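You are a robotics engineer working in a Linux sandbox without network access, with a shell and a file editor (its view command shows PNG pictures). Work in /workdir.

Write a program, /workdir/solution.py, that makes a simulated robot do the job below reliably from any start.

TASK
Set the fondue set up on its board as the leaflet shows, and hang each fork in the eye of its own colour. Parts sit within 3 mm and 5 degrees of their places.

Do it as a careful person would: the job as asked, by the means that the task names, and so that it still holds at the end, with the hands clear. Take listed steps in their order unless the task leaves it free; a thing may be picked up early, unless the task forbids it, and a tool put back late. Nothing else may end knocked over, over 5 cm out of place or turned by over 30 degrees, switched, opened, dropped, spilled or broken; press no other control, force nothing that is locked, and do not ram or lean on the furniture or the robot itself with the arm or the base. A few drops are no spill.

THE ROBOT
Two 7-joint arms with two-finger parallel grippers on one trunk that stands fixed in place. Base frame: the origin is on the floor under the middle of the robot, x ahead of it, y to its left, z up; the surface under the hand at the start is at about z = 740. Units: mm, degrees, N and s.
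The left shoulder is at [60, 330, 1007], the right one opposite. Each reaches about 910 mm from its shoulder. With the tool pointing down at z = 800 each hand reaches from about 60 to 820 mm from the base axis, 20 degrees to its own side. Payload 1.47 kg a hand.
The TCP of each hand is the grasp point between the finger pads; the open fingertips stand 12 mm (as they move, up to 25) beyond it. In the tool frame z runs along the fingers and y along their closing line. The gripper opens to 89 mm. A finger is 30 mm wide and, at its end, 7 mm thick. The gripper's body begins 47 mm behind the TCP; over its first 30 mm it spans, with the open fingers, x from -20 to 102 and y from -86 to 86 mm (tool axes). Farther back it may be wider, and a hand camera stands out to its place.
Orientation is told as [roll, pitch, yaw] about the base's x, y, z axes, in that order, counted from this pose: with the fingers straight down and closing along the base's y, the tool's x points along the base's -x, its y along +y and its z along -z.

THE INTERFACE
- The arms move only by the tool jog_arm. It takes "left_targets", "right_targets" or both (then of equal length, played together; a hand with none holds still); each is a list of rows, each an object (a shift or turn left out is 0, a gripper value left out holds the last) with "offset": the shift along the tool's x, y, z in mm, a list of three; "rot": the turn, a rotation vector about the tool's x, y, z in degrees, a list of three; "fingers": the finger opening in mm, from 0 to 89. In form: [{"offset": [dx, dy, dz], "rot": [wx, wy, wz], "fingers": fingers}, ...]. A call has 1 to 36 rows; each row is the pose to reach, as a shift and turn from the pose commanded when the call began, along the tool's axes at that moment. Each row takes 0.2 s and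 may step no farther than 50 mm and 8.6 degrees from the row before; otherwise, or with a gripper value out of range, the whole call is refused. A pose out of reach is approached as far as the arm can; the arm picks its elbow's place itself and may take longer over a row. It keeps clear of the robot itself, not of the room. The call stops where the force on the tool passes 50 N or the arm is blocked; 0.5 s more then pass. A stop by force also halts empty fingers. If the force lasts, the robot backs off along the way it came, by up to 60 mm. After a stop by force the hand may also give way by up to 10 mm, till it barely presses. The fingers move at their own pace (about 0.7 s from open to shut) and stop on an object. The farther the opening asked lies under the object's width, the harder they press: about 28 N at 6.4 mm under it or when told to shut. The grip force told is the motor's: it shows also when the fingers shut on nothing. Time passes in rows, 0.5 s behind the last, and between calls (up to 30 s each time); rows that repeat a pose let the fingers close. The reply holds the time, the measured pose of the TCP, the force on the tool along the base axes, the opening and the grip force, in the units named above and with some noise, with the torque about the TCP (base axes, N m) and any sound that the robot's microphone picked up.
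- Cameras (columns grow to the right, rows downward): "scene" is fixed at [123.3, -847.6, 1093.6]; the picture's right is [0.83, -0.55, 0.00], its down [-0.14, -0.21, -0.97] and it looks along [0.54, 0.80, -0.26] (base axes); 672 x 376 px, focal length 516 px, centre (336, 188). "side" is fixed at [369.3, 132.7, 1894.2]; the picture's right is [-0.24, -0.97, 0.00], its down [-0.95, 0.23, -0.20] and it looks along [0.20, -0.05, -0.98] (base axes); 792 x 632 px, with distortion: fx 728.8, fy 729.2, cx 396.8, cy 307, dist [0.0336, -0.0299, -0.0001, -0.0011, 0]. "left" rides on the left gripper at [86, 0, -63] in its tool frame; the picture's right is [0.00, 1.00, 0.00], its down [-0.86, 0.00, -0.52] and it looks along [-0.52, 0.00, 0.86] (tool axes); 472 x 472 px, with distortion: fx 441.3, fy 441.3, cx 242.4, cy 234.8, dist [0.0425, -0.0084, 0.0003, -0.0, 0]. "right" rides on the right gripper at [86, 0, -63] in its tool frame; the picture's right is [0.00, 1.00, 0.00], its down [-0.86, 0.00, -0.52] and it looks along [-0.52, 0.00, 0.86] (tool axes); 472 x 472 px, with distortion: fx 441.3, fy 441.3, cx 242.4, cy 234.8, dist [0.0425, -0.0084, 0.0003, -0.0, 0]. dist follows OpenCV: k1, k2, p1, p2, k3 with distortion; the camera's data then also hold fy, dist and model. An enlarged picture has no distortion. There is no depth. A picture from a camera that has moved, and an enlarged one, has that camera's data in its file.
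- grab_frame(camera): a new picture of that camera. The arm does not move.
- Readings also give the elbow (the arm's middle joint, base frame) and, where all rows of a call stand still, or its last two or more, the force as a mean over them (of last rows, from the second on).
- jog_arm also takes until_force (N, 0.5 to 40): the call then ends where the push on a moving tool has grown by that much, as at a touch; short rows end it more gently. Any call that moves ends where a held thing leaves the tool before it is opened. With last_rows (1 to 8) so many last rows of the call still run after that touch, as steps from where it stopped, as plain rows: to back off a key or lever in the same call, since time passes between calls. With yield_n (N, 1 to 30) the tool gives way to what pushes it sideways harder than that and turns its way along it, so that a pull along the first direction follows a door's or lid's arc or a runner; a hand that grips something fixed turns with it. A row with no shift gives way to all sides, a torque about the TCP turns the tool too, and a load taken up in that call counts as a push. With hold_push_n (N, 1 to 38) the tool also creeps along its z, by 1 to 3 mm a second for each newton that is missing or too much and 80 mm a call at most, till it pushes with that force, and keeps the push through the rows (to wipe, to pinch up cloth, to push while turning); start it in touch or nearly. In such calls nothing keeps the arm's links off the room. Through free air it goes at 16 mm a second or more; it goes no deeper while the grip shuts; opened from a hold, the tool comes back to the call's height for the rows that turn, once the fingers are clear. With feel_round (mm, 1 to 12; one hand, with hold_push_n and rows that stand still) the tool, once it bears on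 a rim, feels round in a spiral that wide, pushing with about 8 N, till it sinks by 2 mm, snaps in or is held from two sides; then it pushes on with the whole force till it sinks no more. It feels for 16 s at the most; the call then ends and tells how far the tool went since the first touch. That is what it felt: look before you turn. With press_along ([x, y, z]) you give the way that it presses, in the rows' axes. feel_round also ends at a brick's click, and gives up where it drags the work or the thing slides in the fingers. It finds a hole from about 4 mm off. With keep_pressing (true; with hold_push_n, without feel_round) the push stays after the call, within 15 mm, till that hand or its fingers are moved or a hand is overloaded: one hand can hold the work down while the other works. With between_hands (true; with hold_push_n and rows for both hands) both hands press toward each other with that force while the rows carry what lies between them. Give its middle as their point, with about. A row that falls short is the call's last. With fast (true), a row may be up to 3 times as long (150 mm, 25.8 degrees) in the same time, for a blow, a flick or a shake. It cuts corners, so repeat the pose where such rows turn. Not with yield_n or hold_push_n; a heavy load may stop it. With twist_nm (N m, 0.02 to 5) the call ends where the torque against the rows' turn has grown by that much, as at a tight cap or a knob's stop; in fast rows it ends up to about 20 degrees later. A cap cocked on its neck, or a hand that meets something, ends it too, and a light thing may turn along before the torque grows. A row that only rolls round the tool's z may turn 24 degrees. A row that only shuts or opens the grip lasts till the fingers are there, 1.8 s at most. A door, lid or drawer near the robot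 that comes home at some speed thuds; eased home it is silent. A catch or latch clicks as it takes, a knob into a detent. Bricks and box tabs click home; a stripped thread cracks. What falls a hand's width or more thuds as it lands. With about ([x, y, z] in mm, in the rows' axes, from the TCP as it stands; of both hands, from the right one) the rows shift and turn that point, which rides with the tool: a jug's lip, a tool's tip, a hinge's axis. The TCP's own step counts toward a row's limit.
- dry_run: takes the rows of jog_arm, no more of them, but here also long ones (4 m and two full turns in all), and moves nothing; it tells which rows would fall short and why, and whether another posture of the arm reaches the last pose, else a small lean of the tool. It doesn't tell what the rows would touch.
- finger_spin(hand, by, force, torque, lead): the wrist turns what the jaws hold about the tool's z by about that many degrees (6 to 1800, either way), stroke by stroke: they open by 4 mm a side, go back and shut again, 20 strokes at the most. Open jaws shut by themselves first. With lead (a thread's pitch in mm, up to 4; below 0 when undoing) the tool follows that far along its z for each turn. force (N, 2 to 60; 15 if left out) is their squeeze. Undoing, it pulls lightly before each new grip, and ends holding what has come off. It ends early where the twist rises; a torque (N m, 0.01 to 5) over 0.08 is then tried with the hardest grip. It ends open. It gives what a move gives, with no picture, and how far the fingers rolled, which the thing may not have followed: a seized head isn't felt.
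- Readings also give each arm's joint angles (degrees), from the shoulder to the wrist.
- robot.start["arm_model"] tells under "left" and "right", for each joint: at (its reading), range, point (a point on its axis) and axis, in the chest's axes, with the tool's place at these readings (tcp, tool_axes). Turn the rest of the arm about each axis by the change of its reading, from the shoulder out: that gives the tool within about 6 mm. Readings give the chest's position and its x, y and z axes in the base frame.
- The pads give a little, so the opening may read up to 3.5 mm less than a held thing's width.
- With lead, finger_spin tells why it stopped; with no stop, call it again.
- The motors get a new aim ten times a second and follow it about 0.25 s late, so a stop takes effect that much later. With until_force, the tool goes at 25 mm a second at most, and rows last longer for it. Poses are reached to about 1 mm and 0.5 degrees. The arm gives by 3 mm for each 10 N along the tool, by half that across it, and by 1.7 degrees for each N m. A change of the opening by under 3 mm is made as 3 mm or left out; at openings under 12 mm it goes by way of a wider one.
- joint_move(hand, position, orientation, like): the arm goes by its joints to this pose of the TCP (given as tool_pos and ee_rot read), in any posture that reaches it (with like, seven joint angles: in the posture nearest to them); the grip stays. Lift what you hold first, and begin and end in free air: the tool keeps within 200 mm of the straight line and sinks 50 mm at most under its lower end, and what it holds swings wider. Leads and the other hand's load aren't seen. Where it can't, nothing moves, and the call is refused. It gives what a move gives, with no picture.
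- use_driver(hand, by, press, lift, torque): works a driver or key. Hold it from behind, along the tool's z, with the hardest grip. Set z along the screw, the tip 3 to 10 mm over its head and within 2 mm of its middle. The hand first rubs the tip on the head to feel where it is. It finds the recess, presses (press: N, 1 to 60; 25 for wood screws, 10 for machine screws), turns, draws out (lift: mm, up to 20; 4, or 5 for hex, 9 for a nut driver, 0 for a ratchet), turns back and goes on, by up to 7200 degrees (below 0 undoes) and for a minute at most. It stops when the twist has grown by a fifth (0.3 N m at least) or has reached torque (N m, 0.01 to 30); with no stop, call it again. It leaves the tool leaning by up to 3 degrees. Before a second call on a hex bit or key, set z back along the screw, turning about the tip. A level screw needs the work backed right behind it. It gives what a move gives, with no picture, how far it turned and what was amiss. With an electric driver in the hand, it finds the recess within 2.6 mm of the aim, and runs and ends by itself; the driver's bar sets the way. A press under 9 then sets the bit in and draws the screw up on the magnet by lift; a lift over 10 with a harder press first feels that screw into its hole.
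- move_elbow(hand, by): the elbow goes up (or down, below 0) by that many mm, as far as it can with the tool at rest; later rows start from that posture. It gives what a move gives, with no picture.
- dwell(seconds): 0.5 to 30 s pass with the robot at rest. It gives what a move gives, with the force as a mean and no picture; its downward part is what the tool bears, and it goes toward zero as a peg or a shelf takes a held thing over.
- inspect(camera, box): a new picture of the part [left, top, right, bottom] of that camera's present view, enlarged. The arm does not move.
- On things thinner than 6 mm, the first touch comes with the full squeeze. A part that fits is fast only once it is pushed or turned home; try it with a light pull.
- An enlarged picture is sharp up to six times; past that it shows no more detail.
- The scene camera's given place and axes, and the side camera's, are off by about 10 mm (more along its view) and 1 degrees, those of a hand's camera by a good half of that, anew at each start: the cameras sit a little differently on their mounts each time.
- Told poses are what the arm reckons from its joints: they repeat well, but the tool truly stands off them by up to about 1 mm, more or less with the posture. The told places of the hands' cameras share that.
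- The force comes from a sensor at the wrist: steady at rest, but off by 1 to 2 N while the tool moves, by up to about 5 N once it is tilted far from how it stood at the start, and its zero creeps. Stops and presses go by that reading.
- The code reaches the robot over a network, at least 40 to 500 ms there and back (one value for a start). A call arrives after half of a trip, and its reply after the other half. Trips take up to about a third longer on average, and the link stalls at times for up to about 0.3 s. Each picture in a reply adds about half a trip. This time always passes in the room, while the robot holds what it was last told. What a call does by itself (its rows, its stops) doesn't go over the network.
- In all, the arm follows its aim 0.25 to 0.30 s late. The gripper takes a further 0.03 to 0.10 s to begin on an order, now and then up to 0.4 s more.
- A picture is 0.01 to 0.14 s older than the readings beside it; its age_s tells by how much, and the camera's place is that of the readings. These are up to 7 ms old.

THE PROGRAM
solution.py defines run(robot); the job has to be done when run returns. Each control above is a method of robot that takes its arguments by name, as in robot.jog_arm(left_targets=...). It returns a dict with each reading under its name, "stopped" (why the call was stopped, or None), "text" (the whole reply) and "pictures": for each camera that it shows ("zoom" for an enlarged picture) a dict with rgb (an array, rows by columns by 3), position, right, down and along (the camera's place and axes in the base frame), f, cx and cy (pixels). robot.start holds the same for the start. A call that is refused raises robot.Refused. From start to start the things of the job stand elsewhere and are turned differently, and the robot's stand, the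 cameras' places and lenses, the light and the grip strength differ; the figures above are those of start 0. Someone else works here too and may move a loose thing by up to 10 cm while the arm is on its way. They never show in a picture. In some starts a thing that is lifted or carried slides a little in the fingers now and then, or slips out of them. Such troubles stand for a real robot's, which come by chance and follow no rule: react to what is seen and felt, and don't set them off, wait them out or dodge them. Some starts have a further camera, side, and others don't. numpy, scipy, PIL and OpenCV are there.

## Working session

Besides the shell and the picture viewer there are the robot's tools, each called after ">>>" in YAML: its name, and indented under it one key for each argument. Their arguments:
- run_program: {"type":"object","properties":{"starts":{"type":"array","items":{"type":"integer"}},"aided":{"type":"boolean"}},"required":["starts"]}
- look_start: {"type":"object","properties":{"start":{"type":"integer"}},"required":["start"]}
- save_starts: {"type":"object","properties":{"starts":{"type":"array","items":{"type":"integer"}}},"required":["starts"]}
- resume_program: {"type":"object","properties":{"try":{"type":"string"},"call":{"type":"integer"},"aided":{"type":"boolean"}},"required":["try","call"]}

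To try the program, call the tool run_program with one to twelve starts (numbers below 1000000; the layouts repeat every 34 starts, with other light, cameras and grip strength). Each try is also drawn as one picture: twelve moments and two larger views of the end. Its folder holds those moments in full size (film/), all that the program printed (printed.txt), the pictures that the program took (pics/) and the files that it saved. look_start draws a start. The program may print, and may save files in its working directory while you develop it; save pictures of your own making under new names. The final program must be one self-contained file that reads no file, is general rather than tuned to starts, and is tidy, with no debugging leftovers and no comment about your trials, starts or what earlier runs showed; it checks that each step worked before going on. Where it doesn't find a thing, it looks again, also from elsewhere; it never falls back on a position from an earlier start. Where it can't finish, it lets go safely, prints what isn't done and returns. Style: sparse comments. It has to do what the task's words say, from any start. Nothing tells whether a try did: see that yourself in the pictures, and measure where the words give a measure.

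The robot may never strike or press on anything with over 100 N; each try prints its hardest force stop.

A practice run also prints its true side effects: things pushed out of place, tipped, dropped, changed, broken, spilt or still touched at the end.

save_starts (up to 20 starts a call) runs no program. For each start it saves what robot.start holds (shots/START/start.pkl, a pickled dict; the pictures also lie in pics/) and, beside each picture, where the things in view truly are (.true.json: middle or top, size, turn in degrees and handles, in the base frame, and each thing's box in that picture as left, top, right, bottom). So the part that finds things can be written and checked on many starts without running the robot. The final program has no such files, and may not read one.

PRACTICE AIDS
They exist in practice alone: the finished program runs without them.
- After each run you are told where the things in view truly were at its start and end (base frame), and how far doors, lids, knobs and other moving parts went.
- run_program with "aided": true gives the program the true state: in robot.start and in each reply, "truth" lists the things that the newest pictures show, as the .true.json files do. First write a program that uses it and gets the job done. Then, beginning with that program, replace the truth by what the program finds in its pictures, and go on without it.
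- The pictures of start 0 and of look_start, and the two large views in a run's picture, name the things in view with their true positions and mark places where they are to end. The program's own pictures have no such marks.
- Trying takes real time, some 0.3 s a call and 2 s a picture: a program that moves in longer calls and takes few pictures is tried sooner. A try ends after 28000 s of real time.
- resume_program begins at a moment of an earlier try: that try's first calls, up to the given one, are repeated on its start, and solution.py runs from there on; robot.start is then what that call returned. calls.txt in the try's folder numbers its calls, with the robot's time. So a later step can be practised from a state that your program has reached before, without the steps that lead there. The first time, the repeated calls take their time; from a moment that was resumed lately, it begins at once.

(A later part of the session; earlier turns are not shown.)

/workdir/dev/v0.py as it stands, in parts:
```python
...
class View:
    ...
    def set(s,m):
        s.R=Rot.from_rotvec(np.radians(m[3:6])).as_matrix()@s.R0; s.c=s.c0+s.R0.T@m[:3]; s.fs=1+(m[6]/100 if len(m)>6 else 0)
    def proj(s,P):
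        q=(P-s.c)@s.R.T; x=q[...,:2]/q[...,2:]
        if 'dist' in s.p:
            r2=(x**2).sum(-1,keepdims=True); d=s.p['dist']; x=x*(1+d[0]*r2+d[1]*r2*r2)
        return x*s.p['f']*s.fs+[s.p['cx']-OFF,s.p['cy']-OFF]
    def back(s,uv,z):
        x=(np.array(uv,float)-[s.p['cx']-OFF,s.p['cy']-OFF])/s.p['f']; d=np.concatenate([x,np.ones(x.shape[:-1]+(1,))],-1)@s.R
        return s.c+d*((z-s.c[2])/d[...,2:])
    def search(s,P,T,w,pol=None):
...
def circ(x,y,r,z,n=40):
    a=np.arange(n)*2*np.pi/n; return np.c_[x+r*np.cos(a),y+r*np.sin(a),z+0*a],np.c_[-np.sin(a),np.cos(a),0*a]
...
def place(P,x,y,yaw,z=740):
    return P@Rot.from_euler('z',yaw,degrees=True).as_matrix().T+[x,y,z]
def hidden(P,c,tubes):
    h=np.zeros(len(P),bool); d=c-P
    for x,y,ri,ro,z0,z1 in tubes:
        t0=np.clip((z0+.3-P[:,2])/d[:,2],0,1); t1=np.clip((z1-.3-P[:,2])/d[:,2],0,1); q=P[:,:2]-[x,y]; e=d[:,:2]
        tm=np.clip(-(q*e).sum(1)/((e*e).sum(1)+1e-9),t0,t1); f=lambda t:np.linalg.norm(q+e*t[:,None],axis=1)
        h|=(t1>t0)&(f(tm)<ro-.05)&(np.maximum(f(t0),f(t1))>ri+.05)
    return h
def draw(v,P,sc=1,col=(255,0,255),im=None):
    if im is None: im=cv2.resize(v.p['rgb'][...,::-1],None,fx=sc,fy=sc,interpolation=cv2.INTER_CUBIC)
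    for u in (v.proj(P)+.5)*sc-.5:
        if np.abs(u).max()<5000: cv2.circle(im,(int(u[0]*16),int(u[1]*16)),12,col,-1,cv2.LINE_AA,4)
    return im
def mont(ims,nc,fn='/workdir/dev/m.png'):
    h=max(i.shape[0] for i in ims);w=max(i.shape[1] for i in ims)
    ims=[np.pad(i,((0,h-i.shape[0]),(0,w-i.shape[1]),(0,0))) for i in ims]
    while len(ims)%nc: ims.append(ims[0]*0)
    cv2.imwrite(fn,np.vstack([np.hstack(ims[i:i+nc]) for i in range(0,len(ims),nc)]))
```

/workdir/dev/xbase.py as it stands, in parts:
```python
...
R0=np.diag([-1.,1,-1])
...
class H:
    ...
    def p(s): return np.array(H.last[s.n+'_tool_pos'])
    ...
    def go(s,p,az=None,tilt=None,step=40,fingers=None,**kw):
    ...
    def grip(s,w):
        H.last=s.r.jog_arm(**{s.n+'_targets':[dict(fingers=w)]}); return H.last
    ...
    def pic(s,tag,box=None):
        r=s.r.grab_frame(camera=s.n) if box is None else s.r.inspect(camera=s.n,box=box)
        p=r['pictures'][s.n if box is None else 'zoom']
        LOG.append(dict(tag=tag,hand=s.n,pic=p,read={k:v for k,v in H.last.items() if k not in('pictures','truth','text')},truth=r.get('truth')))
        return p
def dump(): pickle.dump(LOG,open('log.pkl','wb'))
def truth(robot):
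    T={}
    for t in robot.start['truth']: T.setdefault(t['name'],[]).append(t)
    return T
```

```bash
cd /workdir; python3 -c "
import pickle,numpy as np
np.set_printoptions(precision=2,suppress=True,linewidth=170)
L=pickle.load(open('runs/007_start1/log.pkl','rb'))
for l in L[:8]:
    h=l['hand'];p=l['pic']
    print(p['position'],p['along']*100,p['right']*100,l['read'][h+'_tool_pos'],l['read'][h+'_ee_rot'],l['read'][h+'_joint angles'])
"
cat > dev/g2.py <<'E'
import sys; sys.path.insert(0,'dev')
from v0 import *
L=pickle.load(open('runs/005_start1/log.pkl','rb')); L3=pickle.load(open('runs/007_start1/log.pkl','rb'))
x=np.load('dev/g1.npy'); MT={'left':x[-14:-7],'right':x[-7:]}
def mk(l):
    v=View(l,1); v.set(MT[v.hand]); return v
def grid(v,c,zs,rs,sc=2,gam=.7):
    im=cv2.resize((255*(v.p['rgb'][...,::-1]/255.)**gam).astype(np.uint8),None,fx=sc,fy=sc,interpolation=cv2.INTER_CUBIC)
    for r,z in zip(rs,zs): draw(v,circ(c[0],c[1],r,740+z,48)[0],sc,im=im)
    return im
def fitrev(ids,c,C,ws=(5,3,2,2),fixz=(),tubes=(),sc=1.4):
    V=[mk(L[i]) for i in ids]; C=np.array(C,float); x=np.r_[c,C[:,:2].ravel()]; x0=x.copy()
    def mod(x):
        E=[circ(x[0],x[1],r,740+z,48) for r,z in x[2:].reshape(-1,2)]; return np.vstack([e[0] for e in E]),np.vstack([e[1] for e in E])
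    for it,w in enumerate(ws):
        P,T=mod(x); O=[]; tb=[(x[0],x[1],a,b,740+z0,740+z1) for a,b,z0,z1 in tubes]
        for v in V:
            uv,nn,wt=v.search(P,T,w); O.append((uv,nn,wt*~hidden(P,v.c,tb)))
        sig=np.r_[5,5,np.full(len(x)-2,.01 if it==0 else 3)]
        for i in fixz: sig[3+2*i]=.01
        def res(x):
            P=mod(x)[0]; e=np.concatenate([(((v.proj(P)-uv)*nn).sum(1)*wt) for v,(uv,nn,wt) in zip(V,O)]); c=w/4
            return np.r_[np.sign(e)*c*np.sqrt(np.log1p((e/c)**2)),(x-x0)/sig]
        x=least_squares(res,x).x
    print(L[ids[0]]['tag'],x[:2],x[2:].reshape(-1,2).tolist().__repr__()[:0],np.round(x[2:].reshape(-1,2),1).tolist())
    C=x[2:].reshape(-1,2)
    return [grid(v,x[:2],C[:,1],C[:,0],sc) for v in V]
if __name__=='__main__':
    ims=[]
    ims+=fitrev([8,9],[338,67],[(29,26),(25.5,26)])
    ims+=fitrev([14,15],[316,-130],[(23.5,32),(20.5,32)])
    ims+=fitrev([16,17],[380,-40],[(29,14),(14,14)])
    ims+=fitrev([18,19],[648,-346],[(19,8),(6,24)])
    ims+=fitrev([4,5],[677,342],[(68,11),(39,26),(36,26)])
    mont([i[60:600,60:600] for i in ims[:8]]+[cv2.resize(i,(540,540)) for i in ims[8:]],4)
E
python3 dev/g2.py
```

```text
[ 587.2 -559.9  963.3] [-51.83  -0.35 -85.52] [   0.37 -100.      0.19] [500.8, -559.8, 900.9] [0.1, -0.1, -179.8] [21.9, 14.9, -52.4, 116.5, 14.2, 55.1, -38.1]
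[ 587.2 -559.9  963.3] [-51.83  -0.36 -85.51] [   0.38 -100.      0.19] [500.8, -559.8, 900.9] [0.1, -0.1, -179.8] [21.9, 14.9, -52.4, 116.5, 14.2, 55.1, -38.1]
[ 587.2 -559.9  963.3] [-51.83  -0.36 -85.51] [   0.38 -100.      0.19] [500.8, -559.8, 900.9] [0.1, -0.1, -179.8] [21.9, 14.9, -52.4, 116.5, 14.2, 55.1, -38.1]
[ 587.2 -559.9  963.3] [-51.84  -0.36 -85.51] [   0.38 -100.      0.19] [500.8, -559.8, 900.9] [0.1, -0.1, -179.8] [21.9, 14.9, -52.4, 116.5, 14.2, 55.1, -38.1]
[ 587.2 -559.9  963.3] [-51.84  -0.36 -85.51] [   0.38 -100.      0.19] [500.8, -559.8, 900.9] [0.1, -0.1, -179.8] [21.9, 14.9, -52.4, 116.5, 14.2, 55.1, -38.1]
[ 587.2 -559.9  963.3] [-51.84  -0.36 -85.51] [   0.38 -100.      0.19] [500.8, -559.8, 900.9] [0.1, -0.1, -179.8] [21.9, 14.9, -52.4, 116.5, 14.2, 55.1, -38.1]
[ 587.2 -559.9  963.3] [-51.84  -0.36 -85.51] [   0.38 -100.      0.19] [500.8, -559.8, 900.9] [0.1, -0.1, -179.8] [21.9, 14.9, -52.4, 116.5, 14.2, 55.1, -38.1]
[ 587.2 -559.9  963.3] [-51.84  -0.36 -85.51] [   0.38 -100.      0.19] [500.8, -559.8, 900.9] [0.1, -0.1, -179.8] [21.9, 14.9, -52.4, 116.5, 14.2, 55.1, -38.1]
burner bowl top [338.3   66.75]  [[29.0, 26.1], [26.0, 26.3]]
fuel tin top [ 315.77 -130.12]  [[23.5, 32.1], [20.5, 32.0]]
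burner cover top [379.94 -40.49]  [[28.0, 14.0], [13.7, 14.2]]
burner snuffer top [ 647.66 -345.25]  [[19.1, 7.1], [6.0, 23.1]]
splash guard top [677.08 343.13]  [[67.7, 12.1], [39.3, 27.0], [35.8, 26.5]]
```

View /workdir/dev/m.png

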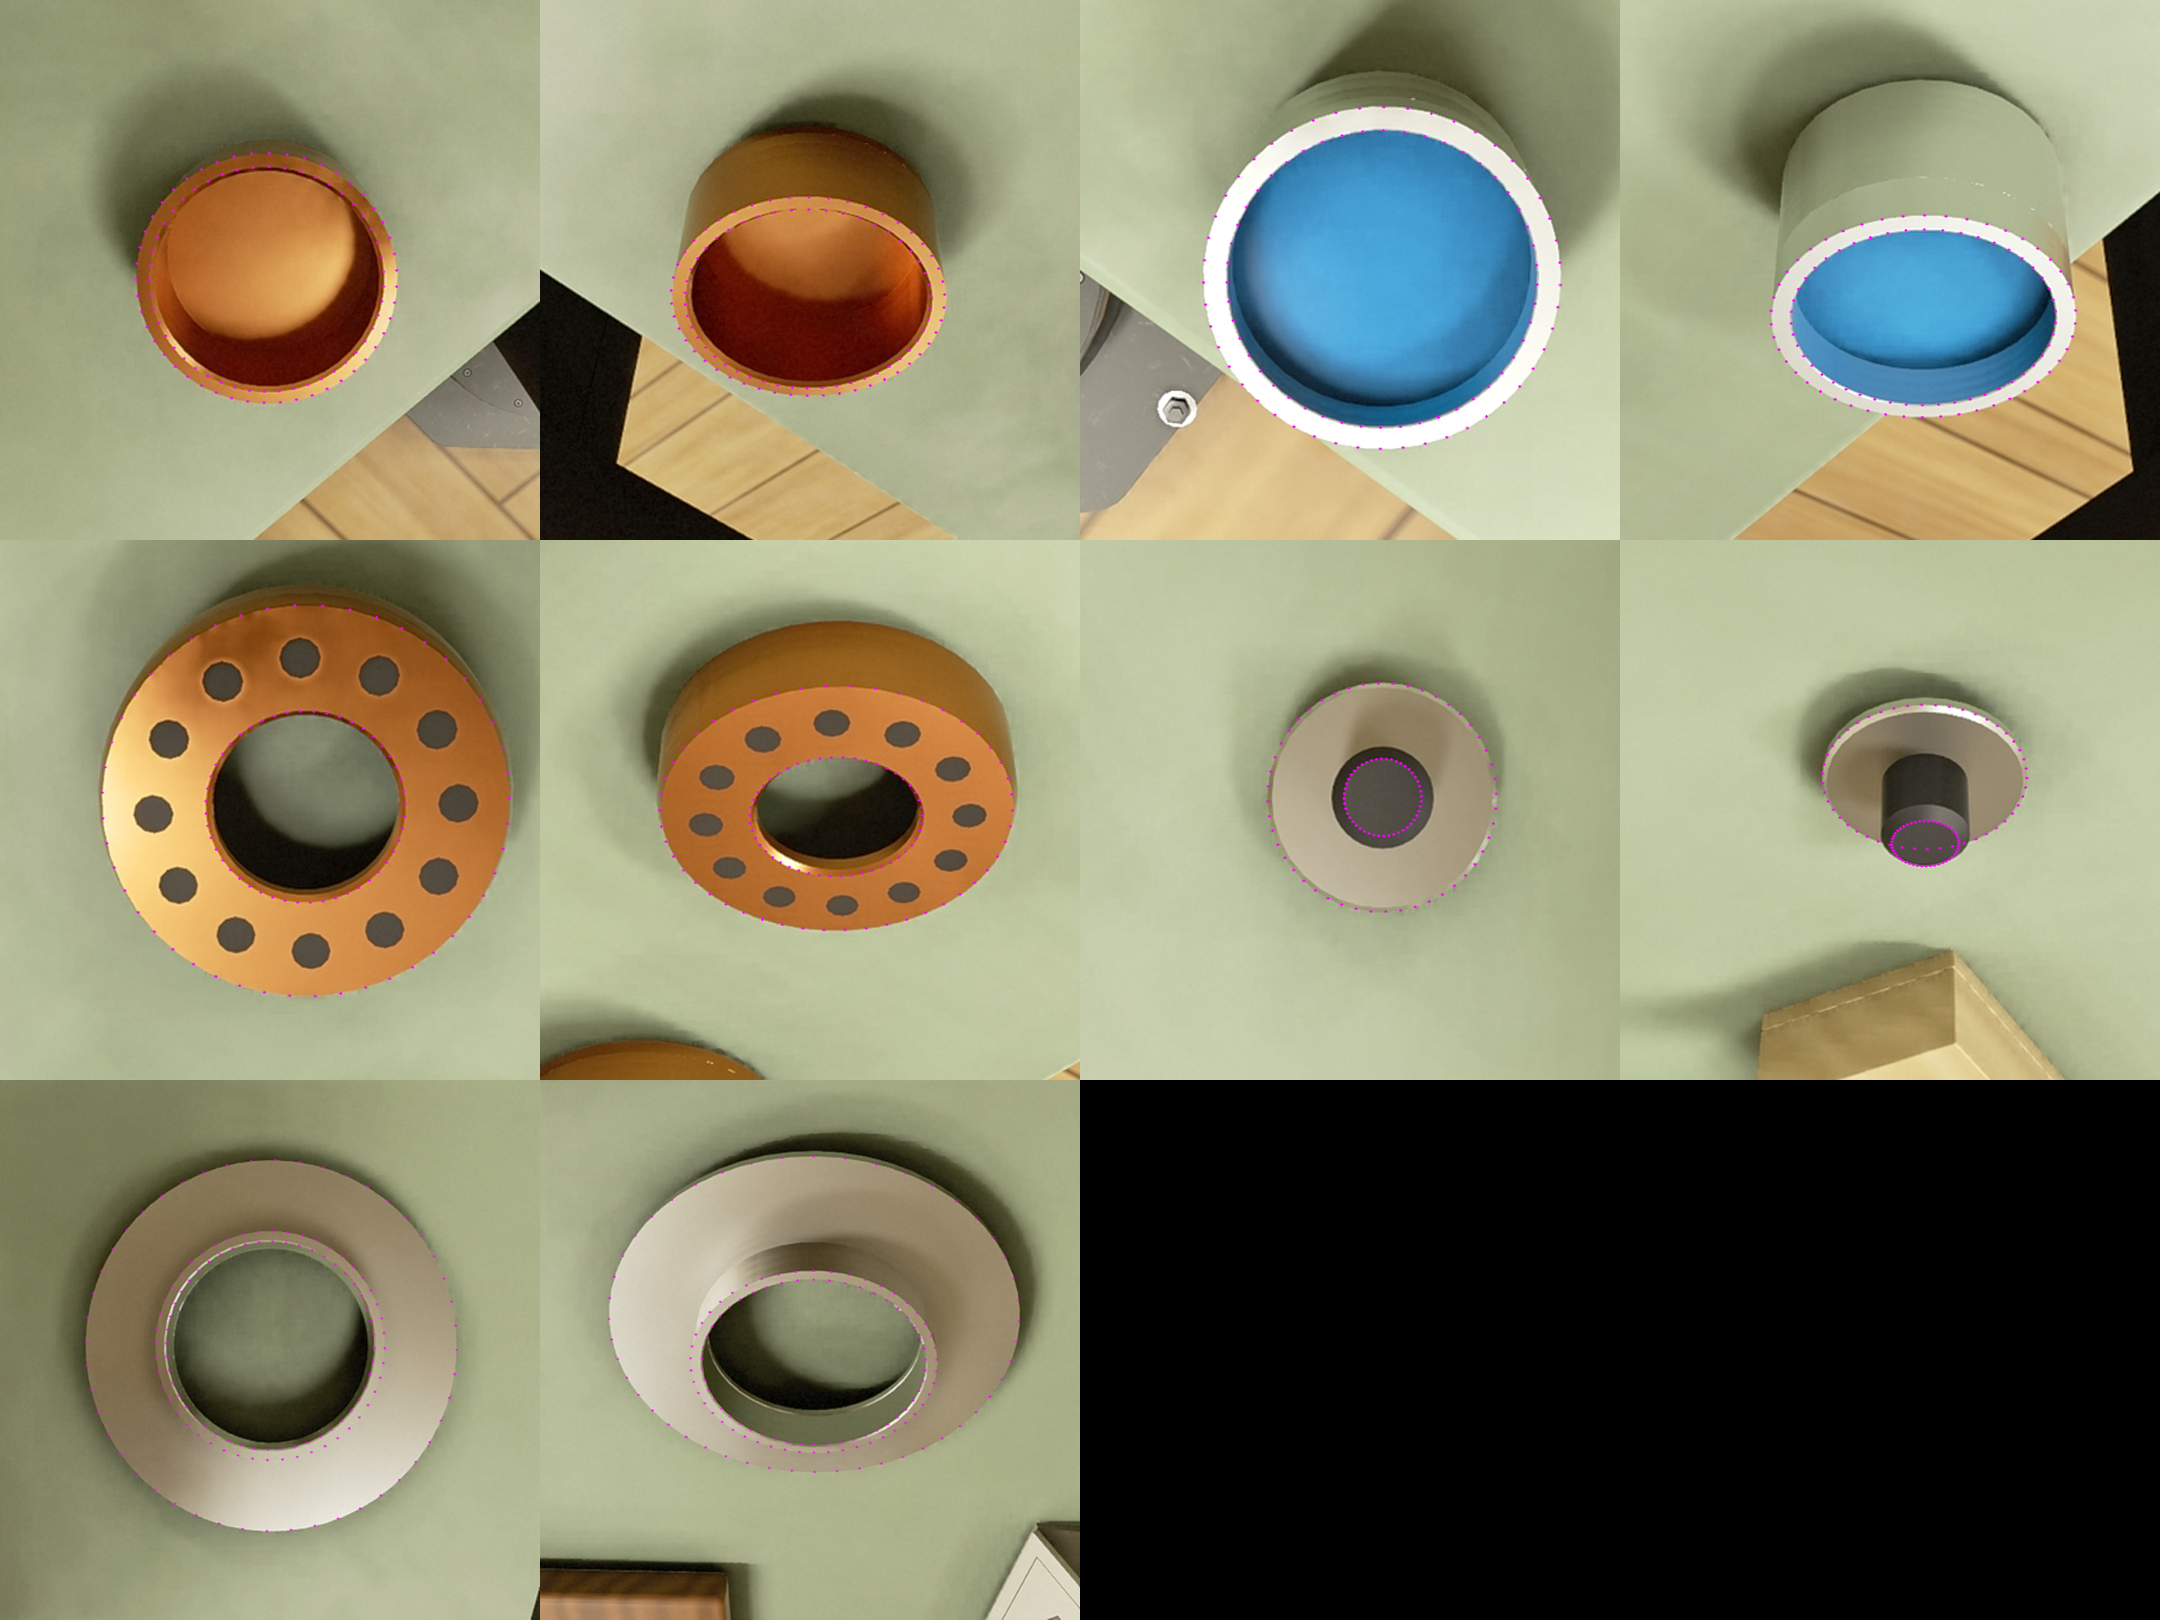

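```bash
cd /workdir; cat > dev/g3.py <<'E'
import sys; sys.path.insert(0,'dev')
from g2 import *
ims=[]
ims+=fitrev([2,3],[581.2,527.7],[(66,69),(62,69)],sc=1)
fitrev([6,7],[448,348],[(54,20),(42,20)],ws=(8,5,3,2),tubes=[(42,54,12,20)])
def tri(obs):
    A=np.zeros((3,3));b=np.zeros(3)
    for v,uv in obs:
        d=v.back(uv,0)-v.c; d/=np.linalg.norm(d); M=np.eye(3)-np.outer(d,d); A+=M; b+=M@v.c
    return np.linalg.solve(A,b)
def ortho(v,c,yaw,z,w,h,k=4):
    X,Y=np.meshgrid((np.arange(w*k)-w*k/2)/k,-(np.arange(h*k)-h*k/2)/k)
    P=place(np.stack([X,Y,0*X],-1),c[0],c[1],yaw,740+z); uv=v.proj(P).astype(np.float32)
    im=cv2.remap((255*(v.p['rgb'][...,::-1]/255.)**.7).astype(np.uint8),uv[...,0],uv[...,1],cv2.INTER_CUBIC)
    for x in range(-w//20*10,w//2+1,10):
        for y in range(-h//20*10,h//2+1,10): cv2.circle(im,(int(w*k/2+x*k),int(h*k/2-y*k)),1 if (x%50 or y%50) else 2,(255,0,255),-1)
    return im
if __name__=='__main__':
    fitrev([20,21],[636,-216],[(6,75),(2.8,85)],ws=(4,3,2,2))
    a,b=mk(L[2]),mk(L[3]); print('handle end',tri([(a,(973-944,192)),(b,(1712-1416,69))])-[581.2,527.7,740])
    v=mk(L3[9]); v2=mk(L3[10])
    I=[ortho(mk(L[6]),[448,348],-77,20,160,160),ortho(a,[581.2,527.7],102,50,280,160)]
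    J=[ortho(v,[437,-378],-12,21,220,60,8),ortho(v2,[437,-378],-12,21,220,30,8),ortho(mk(L3[8]),[437,-378],-12,21,220,30,8)]
    mont([np.hstack(I),np.vstack(J)],1)
E
python3 dev/g3.py
```

```text
fondue pot top [581.43 526.95]  [[65.8, 66.3], [63.3, 68.4]]
stove ring top [447.78 343.96]  [[54.1, 19.7], [40.9, 19.0]]
stove leg top [ 635.73 -216.13]  [[6.0, 75.0], [2.5, 84.7]]
handle end [-24.88 121.73  58.82]
```

View /workdir/dev/m.png

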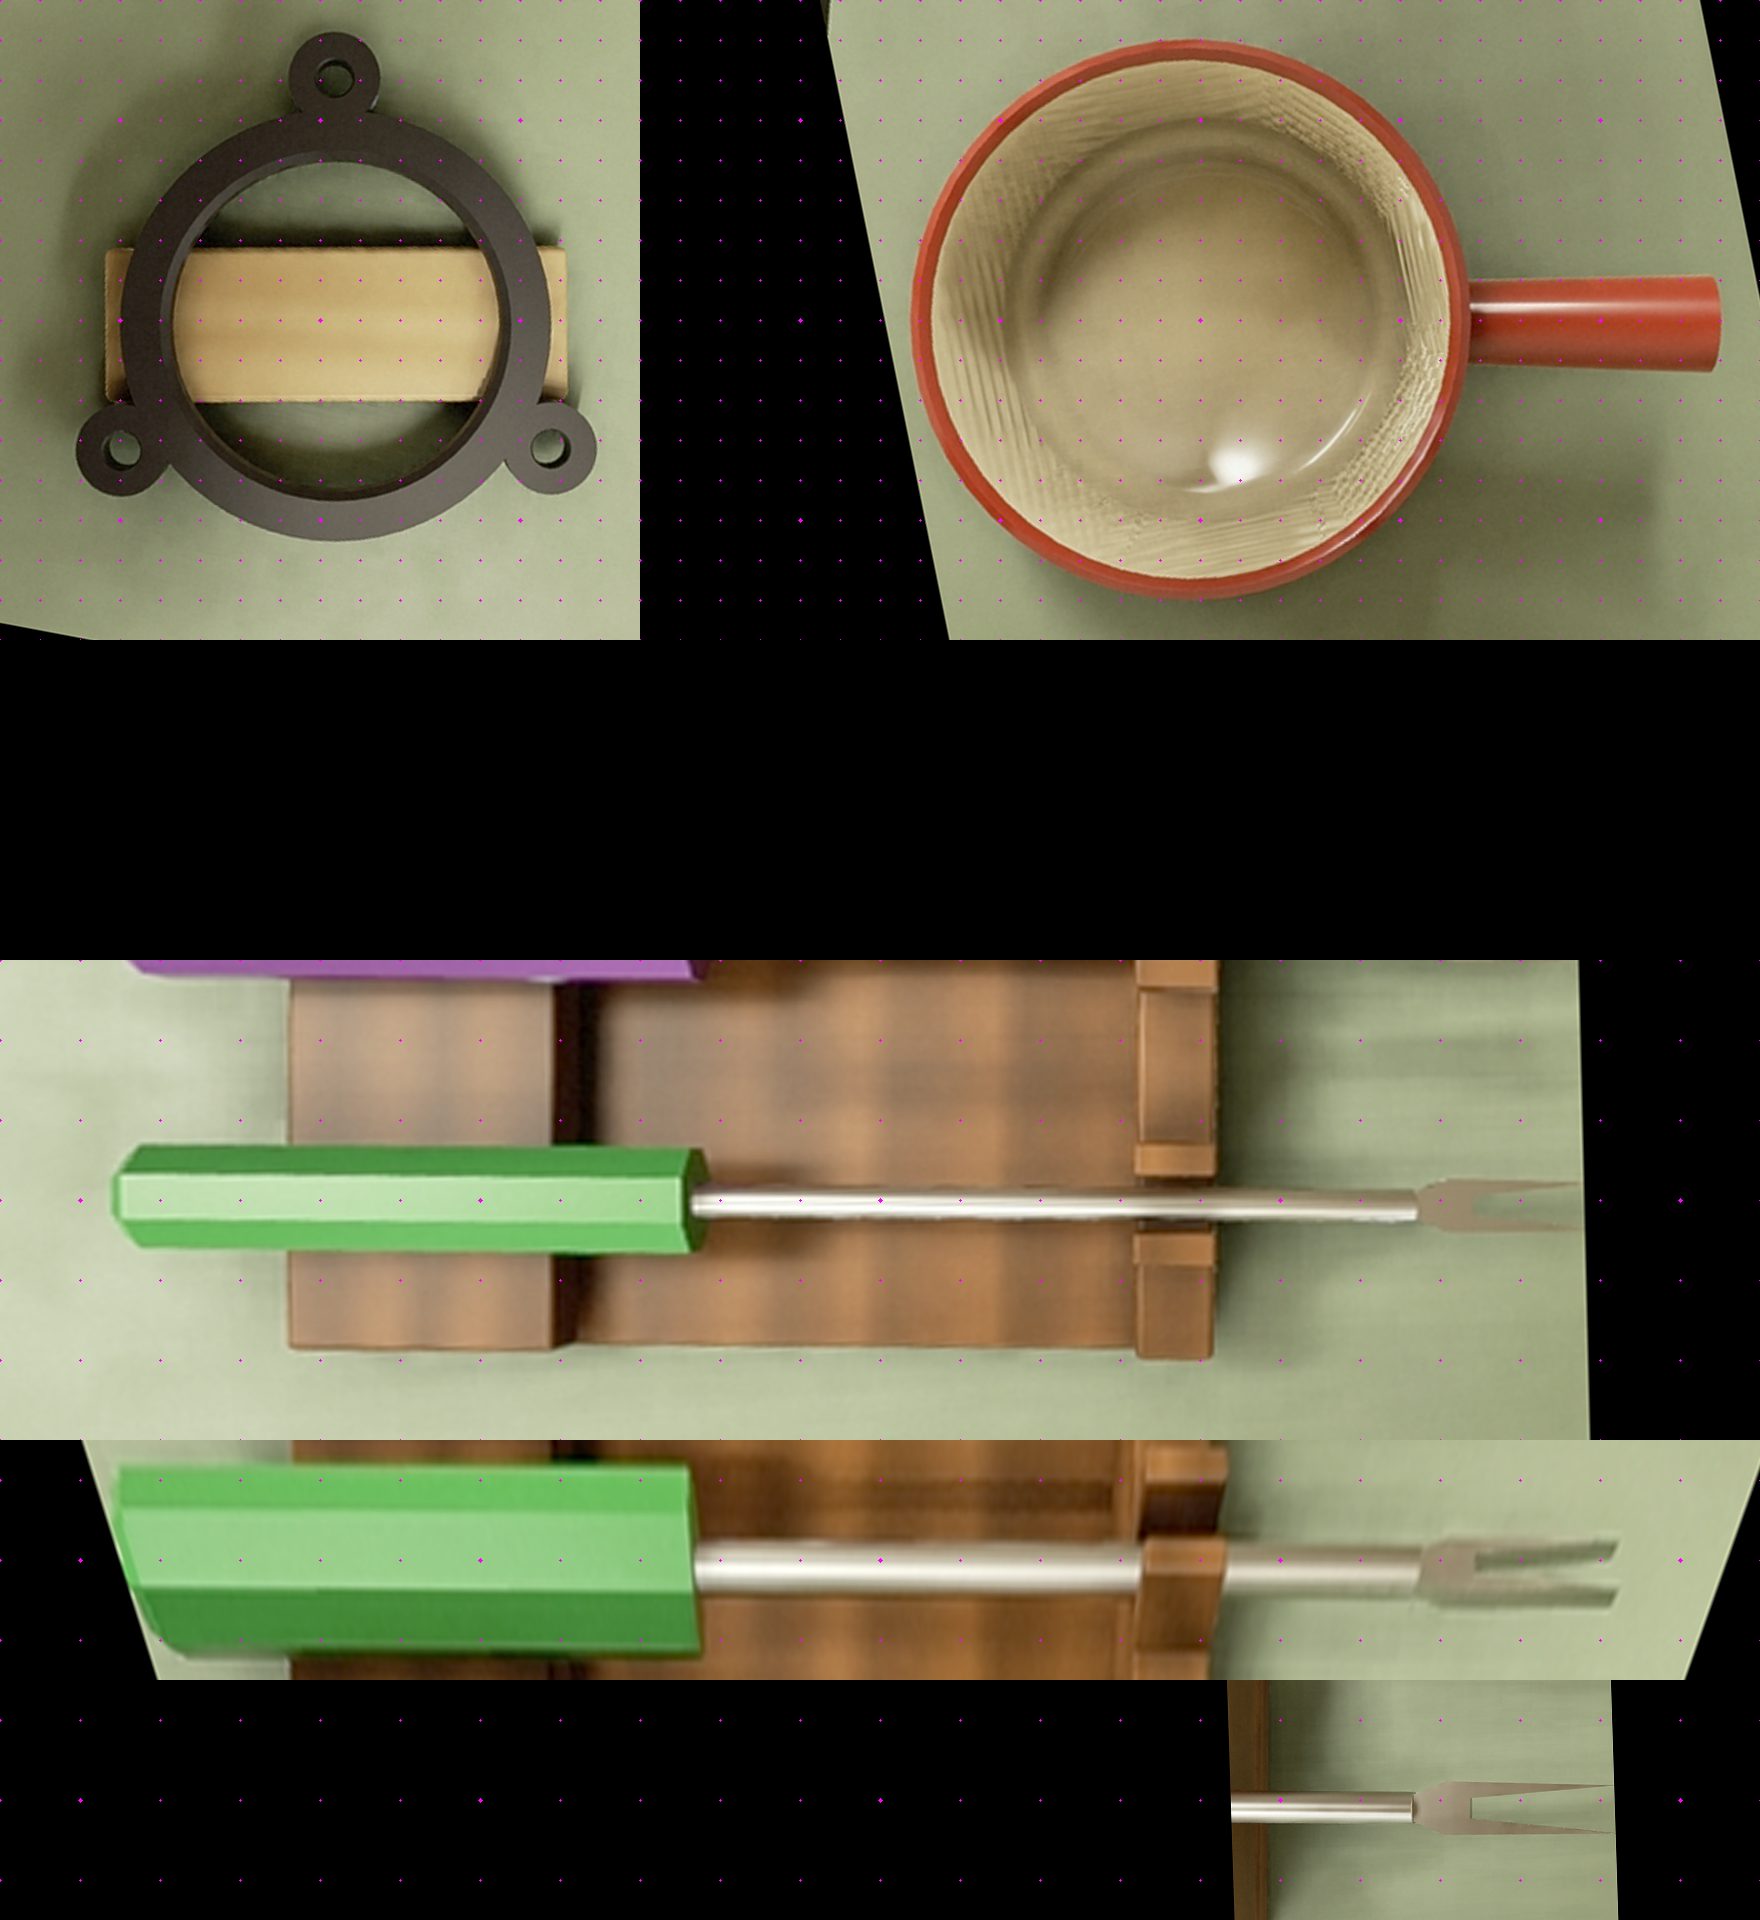

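```bash
cd /workdir; mkdir -p src; cat > dev/kin1.py <<'E'
import pickle,numpy as np,sys,json,glob
from scipy.spatial.transform import Rotation as Rot
np.set_printoptions(precision=0,suppress=True,linewidth=170)
def ori(az,tilt): return Rot.from_euler('ZY',[az,-tilt],degrees=True).as_matrix()@np.diag([1.,-1,-1])
class Kin:
    def __init__(s,m):
        s.q0=np.radians(m['at']); s.pt=np.array(m['point'])+[0,0,1007]; s.ax=np.array(m['axis']); s.ax/=np.linalg.norm(s.ax,axis=1)[:,None]
        s.tcp=np.array(m['tcp'])+[0,0,1007]; s.R=np.array(m['tool_axes']).T; s.lim=np.radians(m['range'])
        s.K=[np.cross(np.eye(3),a) for a in s.ax]
    def fk(s,q):
        n=len(q); R=np.tile(np.eye(3),(n,1,1)); t=np.zeros((n,3)); A=[];P=[]
        for i in range(7):
            A.append(R@s.ax[i]); P.append(R@s.pt[i]+t); d=(q[:,i]-s.q0[i])[:,None,None]
            R=R@(np.eye(3)+np.sin(d)*s.K[i]+(1-np.cos(d))*(s.K[i]@s.K[i])); t=P[-1]-R@s.pt[i]
        p=R@s.tcp+t; A=np.stack(A,1);P=np.stack(P,1)
        return p,R@s.R,np.concatenate([np.cross(A,p[:,None]-P)/1000,A],2).transpose(0,2,1),P
    def ik(s,q,p,R,n=40):
        for it in range(n):
            pp,RR,J,P=s.fk(q); e=np.c_[(p-pp)/1000,Rot.from_matrix(R@RR.transpose(0,2,1)).as_rotvec()]
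            d=(J.transpose(0,2,1)@np.linalg.solve(J@J.transpose(0,2,1)+1e-5*np.eye(6),e[...,None]))[...,0]
            q=np.clip(q+d/np.maximum(1,abs(d).max(1,keepdims=True)/.4),s.lim[:,0],s.lim[:,1])
        return q,np.linalg.norm(e,axis=1)<1e-3
def layout(i):
    T={}
    for f in glob.glob(f'/workdir/shots/{i}/pics/*.true.json'):
        for t in json.load(open(f))['things']: T[(t['name'],tuple(t['centre']))]=t
    D={}
    for t in T.values(): D.setdefault(t['name'],[]).append(t)
    return D
def seg(P,a,b):
    d=b-a; t=np.clip(((P-a)*d).sum(-1)/(d*d).sum(-1),0,1); return np.linalg.norm(P-a-t[...,None]*d,axis=-1)
def clear(k,q):
    p,R,J,P=k.fk(q)
    S=np.array([[88,0,-66,20],[0,0,-80,50],[0,0,-130,50],[0,0,-190,45],[0,0,-247,48],[-45,0,-95,30]])
    C=p[:,None]+S[:,:3]@R.transpose(0,2,1); C=np.concatenate([C,P[:,4:5],(P[:,4:5]*.75+P[:,3:4]*.25)],1); r=np.r_[S[:,3],48,42]
    sh=P[:,:1]; a=seg(C,sh-[0,0,300],sh)-r-68; b=seg(C,sh,P[:,2:3])-r-55
    c=(seg(C,P[:,3:4],P[:,4:5])-r-42)[:,[0,1,5]]
    return np.minimum(np.minimum(a,b).min(1),c.min(1))
if __name__=='__main__':
    S=pickle.load(open('shots/1/start.pkl','rb')); k=Kin(S['arm_model']['right']); rng=np.random.default_rng(0)
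    seeds=np.radians(rng.uniform([-110,-70,-110,60,-170,-60,-170],[110,60,110,170,170,100,170],(300,7)))
    for i in (5,17,1,21,28,14,22):
        D=layout(i)
        for col in('yellow','red','green'):
            f=D[col+' fondue fork'][0]; a=f['yaw']+90; u=np.array([np.cos(np.radians(a)),np.sin(np.radians(a)),0])
            for th in (30,22):
                R=ori(a+180,-th); p=np.array(f['centre'])-62*u-R[:,2]*18
                q,ok=k.ik(seeds,p,R); q=q[ok]; c=clear(k,q); m=np.degrees(np.minimum(q-k.lim[:,0],k.lim[:,1]-q).min(1)); sv=np.linalg.svd(k.fk(q)[2])[1][:,-1]
                el=k.fk(q)[3][:,3,2]
                sc=np.minimum(np.minimum(c,m*2),el-900); j=sc.argmax()
                print(i,col,th,p,len(q),np.degrees(q[j]),'clr %.0f marg %.0f sv %.3f'%(c[j],m[j],sv[j]))
E
python3 dev/kin1.py
```

```text
5 yellow 30 [ 339. -258.  777.] 161 [-48. -24.  90. 162. 153.   3.  77.] clr 58 marg 19 sv 0.054
5 yellow 22 [ 341. -258.  778.] 244 [ -59.  -10.   69.  156. -147.   -7.  -17.] clr 84 marg 25 sv 0.033
5 red 30 [ 334. -360.  777.] 88 [  35.  -16.  -58.  166. -157.    6.  -46.] clr 37 marg 15 sv 0.037
5 red 22 [ 336. -360.  778.] 184 [  22.   -6.  -41.  159. -152.   -5.  -45.] clr 70 marg 22 sv 0.015
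5 green 30 [ 330. -428.  777.] 154 [ 26. -11. -47. 162. 152.   3.   8.] clr 57 marg 19 sv 0.059
5 green 22 [ 332. -428.  778.] 228 [  52.  -10.  -91.  156. -148.   -7.  -69.] clr 87 marg 25 sv 0.025
17 yellow 30 [ 360. -187.  777.] 194 [-55. -24. 104. 155. 145.   3.  84.] clr 91 marg 26 sv 0.073
17 yellow 22 [ 362. -186.  778.] 255 [ -84.  -12.  105.  148. -142.   -9.  -20.] clr 84 marg 33 sv 0.035
17 red 30 [ 373. -288.  777.] 148 [  70.  -10.  -74.  159. -152.    7.  -42.] clr 76 marg 22 sv 0.025
17 red 22 [ 375. -287.  778.] 232 [ -26.    1.   23.  152. -145.   -6.  -44.] clr 89 marg 29 sv 0.016
17 green 30 [ 381. -355.  777.] 183 [ 33.  -3. -34. 157. 151.   5.  21.] clr 84 marg 24 sv 0.064
17 green 22 [ 383. -354.  778.] 252 [-75.   7.  78. 151. 144.  -7.  29.] clr 86 marg 30 sv 0.019
1 yellow 30 [ 404. -197.  777.] 228 [ -80.  -25.  103.  145. -131.   -7.   -6.] clr 83 marg 36 sv 0.067
1 yellow 22 [ 406. -198.  778.] 252 [ 55.  15. -14. 139. 131. -19.  99.] clr 91 marg 42 sv 0.058
1 red 30 [ 382. -297.  777.] 204 [-72. -23. 101. 156. 148.   3.  79.] clr 91 marg 25 sv 0.066
1 red 22 [ 384. -298.  778.] 251 [ 79.   9. -55. 150. 142.  -9.  74.] clr 91 marg 31 sv 0.037
1 green 30 [ 368. -363.  777.] 158 [  30.   -6.  -44.  160. -153.    6.  -31.] clr 71 marg 21 sv 0.032
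1 green 22 [ 370. -364.  778.] 236 [  84.    2.  -99.  154. -144.   -6.  -38.] clr 88 marg 27 sv 0.012
21 yellow 30 [ 398. -313.  777.] 179 [-80. -15.  98. 155. 148.   7.  57.] clr 91 marg 26 sv 0.044
21 yellow 22 [ 400. -313.  778.] 229 [  31.    5.  -37.  148. -142.   -7.  -41.] clr 88 marg 33 sv 0.013
21 red 30 [ 395. -414.  777.] 184 [-69.   2.  59. 153. 146.   5.  26.] clr 85 marg 28 sv 0.018
21 red 22 [ 397. -414.  778.] 243 [ -61.    9.   32.  147. -140.   -9.  -67.] clr 91 marg 34 sv 0.032
21 green 30 [ 392. -482.  777.] 205 [-96.  14.  71. 147. 143.  -1.  10.] clr 83 marg 32 sv 0.039
21 green 22 [ 394. -482.  778.] 240 [  94.  -19. -113.  142.  134.  -13.   22.] clr 84 marg 39 sv 0.054
28 yellow 30 [ 413. -347.  777.] 186 [ -68.    4.   58.  152. -145.    6.  -36.] clr 87 marg 29 sv 0.047
28 yellow 22 [ 415. -347.  778.] 238 [  31.    8.  -42.  145. -139.   -8.  -39.] clr 88 marg 36 sv 0.022
28 red 30 [ 396. -447.  777.] 187 [ 17.   3. -30. 152. 146.   5.  32.] clr 86 marg 29 sv 0.067
28 red 22 [ 398. -447.  778.] 221 [ -52.    9.   19.  145. -138.   -9.  -64.] clr 91 marg 36 sv 0.028
28 green 30 [ 385. -514.  777.] 210 [-87.  10.  60. 148. 137.   2.  24.] clr 85 marg 33 sv 0.028
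28 green 22 [ 387. -514.  778.] 241 [  95.  -18. -118.  141.  133.  -13.   27.] clr 85 marg 40 sv 0.050
14 yellow 30 [ 405. -200.  777.] 170 [-92.  -9. 122. 150. 143.   6.  46.] clr 89 marg 31 sv 0.058
14 yellow 22 [ 407. -199.  778.] 203 [  3.   9.  27. 143. 135.  -9.  50.] clr 90 marg 38 sv 0.023
14 red 30 [ 446. -293.  777.] 200 [ 108.  -24. -121.  145. -138.    1.  -86.] clr 91 marg 36 sv 0.095
14 red 22 [ 448. -292.  778.] 245 [-45.  20.  58. 138. 132. -14.  29.] clr 86 marg 43 sv 0.055
14 green 30 [ 474. -355.  777.] 245 [ -68.   27.   45.  137. -131.   -7. -101.] clr 91 marg 44 sv 0.079
14 green 22 [ 476. -354.  778.] 240 [  15.   23.  -39.  135. -105.  -30. -111.] clr 91 marg 46 sv 0.073
22 yellow 30 [ 547. -210.  777.] 254 [ -61.   56.   75.  135. -111.   48.  -95.] clr 91 marg 46 sv 0.166
22 yellow 22 [ 549. -210.  778.] 259 [   2.   19.    7.  135.  -51.    6. -124.] clr 91 marg 46 sv 0.074
22 red 30 [ 550. -312.  777.] 225 [ -69.   40.   63.  135. -108.   25. -100.] clr 91 marg 46 sv 0.123
22 red 22 [ 552. -312.  778.] 237 [ -48.   26.   42.  135.  -73.   12. -123.] clr 91 marg 46 sv 0.078
22 green 30 [ 552. -380.  777.] 247 [ -85.   54.   70.  135. -108.   32. -118.] clr 91 marg 46 sv 0.143
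22 green 22 [ 554. -380.  778.] 234 [ 100.  -50. -110.  132.  -90.   34. -129.] clr 91 marg 46 sv 0.144
```

```bash
cd /workdir; python3 - <<'E'
k=open('dev/kin1.py').read(); k=k[k.index('class Kin'):k.index('def layout')]+k[k.index('def seg'):k.index("if __name__")]
open('dev/x4.py','w').write(k+'''
np.set_printoptions(precision=2,suppress=True,linewidth=170)
def run(robot):
    L=H(robot,'left'); R=H(robot,'right'); T=truth(robot); k=Kin(robot.start['arm_model']['right'])
    rng=np.random.default_rng(0); seeds=np.radians(rng.uniform([-110,-70,-110,60,-170,-60,-170],[110,60,110,170,170,100,170],(400,7)))
    cmd=[None,None]
    def jm(p,Q,near=None):
        q,ok=k.ik(seeds,p,Q); q=q[ok]; c=clear(k,q); m=np.degrees(np.minimum(q-k.lim[:,0],k.lim[:,1]-q).min(1)); sv=np.linalg.svd(k.fk(q)[2])[1][:,-1]
        el=k.fk(q)[3][:,3,2]; sc=np.minimum(np.minimum(c,m*2),np.minimum(el-1050,sv*800)).clip(None,60)-np.degrees(abs(q-np.radians(H.last['right_joint angles']))).max(1)*.1; j=sc.argmax()
        t=H.last['time_s']
        H.last=robot.joint_move(hand='right',position=list(p),orientation=list(Rot.from_matrix(Q@R0.T).as_euler('xyz',degrees=True)),like=list(np.degrees(q[j])))
        print('JM',np.degrees(q[j]).round(),H.last['right_joint angles'],R.p-p,H.last['stopped'],round(H.last['time_s']-t,1)); cmd[:]=p,Q
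    def err(p,Q): return R.p-p,Rot.from_matrix(R.R@Q.T).as_rotvec(degrees=True)
    def tj(p,Q=None,step=25,fingers=None,hold=3,**kw):
        p0,Q0=cmd; Q=Q0 if Q is None else Q; w=Rot.from_matrix(Q0.T@Q).as_rotvec(degrees=True); d=Q0.T@(p-p0)
        n=int(max(np.linalg.norm(d)/step,np.linalg.norm(w)/6))+1
        rows=[dict(offset=list(d*min(i/n,1)),rot=list(w*min(i/n,1))) for i in range(1,n+1+hold)]
        if fingers is not None:
            for r in rows: r['fingers']=fingers
        H.last=robot.jog_arm(right_targets=rows,**kw); cmd[:]=p,Q
        if H.last['stopped']: print(H.last['stopped']); cmd[:]=R.p,R.R
    def fine(p,Q,n=3):
        for i in range(n):
            e,w=err(p,Q); print('  fine',e,w); tj(cmd[0]-e,Rot.from_rotvec(-w,degrees=True).as_matrix()@cmd[1])
        print('  fine',*err(p,Q))
    try:
        L.go([450,400,1100],-180,0); L.go([450,400,1100],0,10)
        R.go([450,-330,1100],180,0)
        b=T['fondue board'][0]; 
        for col,ei in (('red',0),('yellow',60)):
            f=T[col+' fondue fork'][0]; a=f['yaw']+90; u=np.array([np.cos(np.radians(a)),np.sin(np.radians(a)),0])
            Q=ori(a+180,-30); p=np.array(f['centre'])-76*u-Q[:,2]*21
            jm(p+[0,0,150],Q); R.grip(26); R.pic('look')
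            tj(p+[0,0,40]); print(*err(p+[0,0,40],Q),H.last['right_joint angles']); R.pic('pre')
            fine(p+[0,0,40],Q)
            tj(cmd[0]-[0,0,40],step=4,until_force=5); print(*err(p,Q),H.last['right_joint angles'])
            R.grip(0); print(H.last['right_finger_gap'],H.last['right_finger_force'],H.last['right_contact_force']); R.pic('grasp',[176,300,316,472])
            tj(p+[0,0,200]); R.pic('lifted',[176,300,316,472]); print(H.last['right_joint angles'])
            y=np.radians(b['yaw']); e=np.array(b['centre'])+100*np.array([np.cos(y),np.sin(y),0])+36*np.array([np.cos(y+np.radians(ei)),np.sin(y+np.radians(ei)),0]); e[2]=885
            Q=ori(15,60); p=e+[0,0,168.5]-Q[:,2]*21
            jm(p+[-110,-30,40],Q); R.pic('tree')
            tj(p+[0,0,10]); print(*err(p+[0,0,10],Q)); fine(p+[0,0,10],Q,2); R.pic('hover'); R.pic('hover',[206,392,286,472])
            c0=cmd[0].copy()
            for dz in (20,40,70,100,123):
                tj(c0-[0,0,dz],step=3,until_force=2); print(dz,*err(p+[0,0,10-dz],Q),H.last['right_contact_force'])
                if H.last['stopped']: break
            R.pic('in',[176,300,316,472])
            if H.last['stopped']: break
            tj(cmd[0],fingers=24); tj(cmd[0]-Q[:,2]*60+[0,0,30]); R.pic('after'); tj(cmd[0]+[0,0,80])
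    finally: dump()
''')
E
cat dev/xbase.py dev/x4.py > solution.py
```

```text
(no output)
```

>>> run_program:
  starts: [5]
  aided: true

```text
start 5: the program crashed; ended at 32 s after 18 calls; force stops 0; side effects: fo fork red is still touched; picture: runs/008_start5/film.png
truly, at the start (base frame, mm): fondue board middle [579.0, -56.0, 812.0], turned -92.0 degrees; stove leg middle [614.0, -295.0, 785.0], turned -71.0 degrees; stove leg middle [627.0, -333.0, 785.0], turned -71.0 degrees; stove leg middle [640.0, -371.0, 785.0], turned -71.0 degrees; burner bowl middle [396.0, 28.0, 753.0], turned 110.0 degrees; fuel tin middle [398.0, -79.0, 756.0], turned -44.0 degrees; burner cover middle [377.0, -168.0, 747.0], turned -23.0 degrees; burner snuffer middle [389.0, -548.0, 752.0], turned 157.0 degrees; stove ring middle [377.0, 219.0, 756.0], turned -103.0 degrees; fondue pot middle [554.0, 392.0, 775.0], turned 0.0 degrees; splash guard middle [549.0, 197.0, 753.0], turned -101.0 degrees; red fondue fork middle [405.0, -364.0, 761.0], turned -93.0 degrees; yellow fondue fork middle [410.0, -262.0, 761.0], turned -93.0 degrees; green fondue fork middle [401.0, -432.0, 761.0], turned -93.0 degrees; blue fondue fork middle [407.0, -330.0, 761.0], turned -93.0 degrees; white fondue fork middle [408.0, -296.0, 761.0], turned -93.0 degrees
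truly, at the end (base frame, mm): fondue board middle [579.0, -56.0, 812.0], turned -92.0 degrees; stove leg middle [614.0, -295.0, 785.0], turned -71.0 degrees; stove leg middle [627.0, -333.0, 785.0], turned -71.0 degrees; stove leg middle [640.0, -371.0, 785.0], turned -71.0 degrees; burner bowl middle [396.0, 28.0, 753.0], turned 110.0 degrees; fuel tin middle [398.0, -79.0, 756.0], turned -44.0 degrees; burner cover middle [377.0, -168.0, 747.0], turned -23.0 degrees; burner snuffer middle [389.0, -548.0, 752.0], turned 157.0 degrees; stove ring middle [377.0, 219.0, 756.0], turned -103.0 degrees; fondue pot middle [554.0, 392.0, 775.0], turned 0.0 degrees; splash guard middle [549.0, 197.0, 753.0], turned -101.0 degrees; red fondue fork middle [404.0, -364.0, 961.0], turned -92.0 degrees; yellow fondue fork middle [410.0, -262.0, 761.0], turned -93.0 degrees; green fondue fork middle [401.0, -432.0, 761.0], turned -93.0 degrees; blue fondue fork middle [407.0, -330.0, 761.0], turned -93.0 degrees; white fondue fork middle [408.0, -296.0, 761.0], turned -93.0 degrees
JM [ -39.  -39.   11.  158. -147.  -38.  -48.] [-38.6, -39.4, 10.5, 158.0, -147.3, -37.6, -48.0] [ 0.08  0.07 -0.49] None 3.8
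[-0.32 -0.03 -0.39] [ 0.17 -0.01  0.1 ] [-7.2, -24.4, -24.6, 171.0, -138.2, -6.7, -69.8]
  fine [-0.32 -0.03 -0.39] [ 0.17 -0.01  0.1 ]
  fine [ 0.98 -0.13  0.01] [-0.25  0.21  0.15]
  fine [-0.32  0.17 -0.09] [ 0.17 -0.01 -0.4 ]
  fine [-0.22  0.17  0.91] [-0.03 -0.5   0.1 ]
stopped in row 12 (right hand): the force on the tool changed by as much as was asked; the commanded pose now lies on the row's line, as far along as the tool got
[0.38 0.47 1.31] [-0.36 -0.28  0.2 ] [26.8, -20.9, -56.0, 170.6, -150.9, 6.9, -58.7]
12.9 26.4 [-0.2, 0.4, 0.2]
[-46.0, -43.6, 13.9, 151.6, -146.6, -48.5, -48.5]
Traceback (most recent call last):
  File "solution.py", line 118, in run
    jm(p+[-110,-30,40],Q); R.pic('tree')
    ~~^^^^^^^^^^^^^^^^^^^
  File "solution.py", line 88, in jm
    H.last=robot.joint_move(hand='right',position=list(p),orientation=list(Rot.from_matrix(Q@R0.T).as_euler('xyz',degrees=True)),like=list(np.degrees(q[j])))
           ~~~~~~~~~~~~~~~~^^^^^^^^^^^^^^^^^^^^^^^^^^^^^^^^^^^^^^^^^^^^^^^^^^^^^^^^^^^^^^^^^^^^^^^^^^^^^^^^^^^^^^^^^^^^^^^^^^^^^^^^^^^^^^^^^^^^^^^^^^^^^^^^^^
Refused: it found no way there; nothing moved
```

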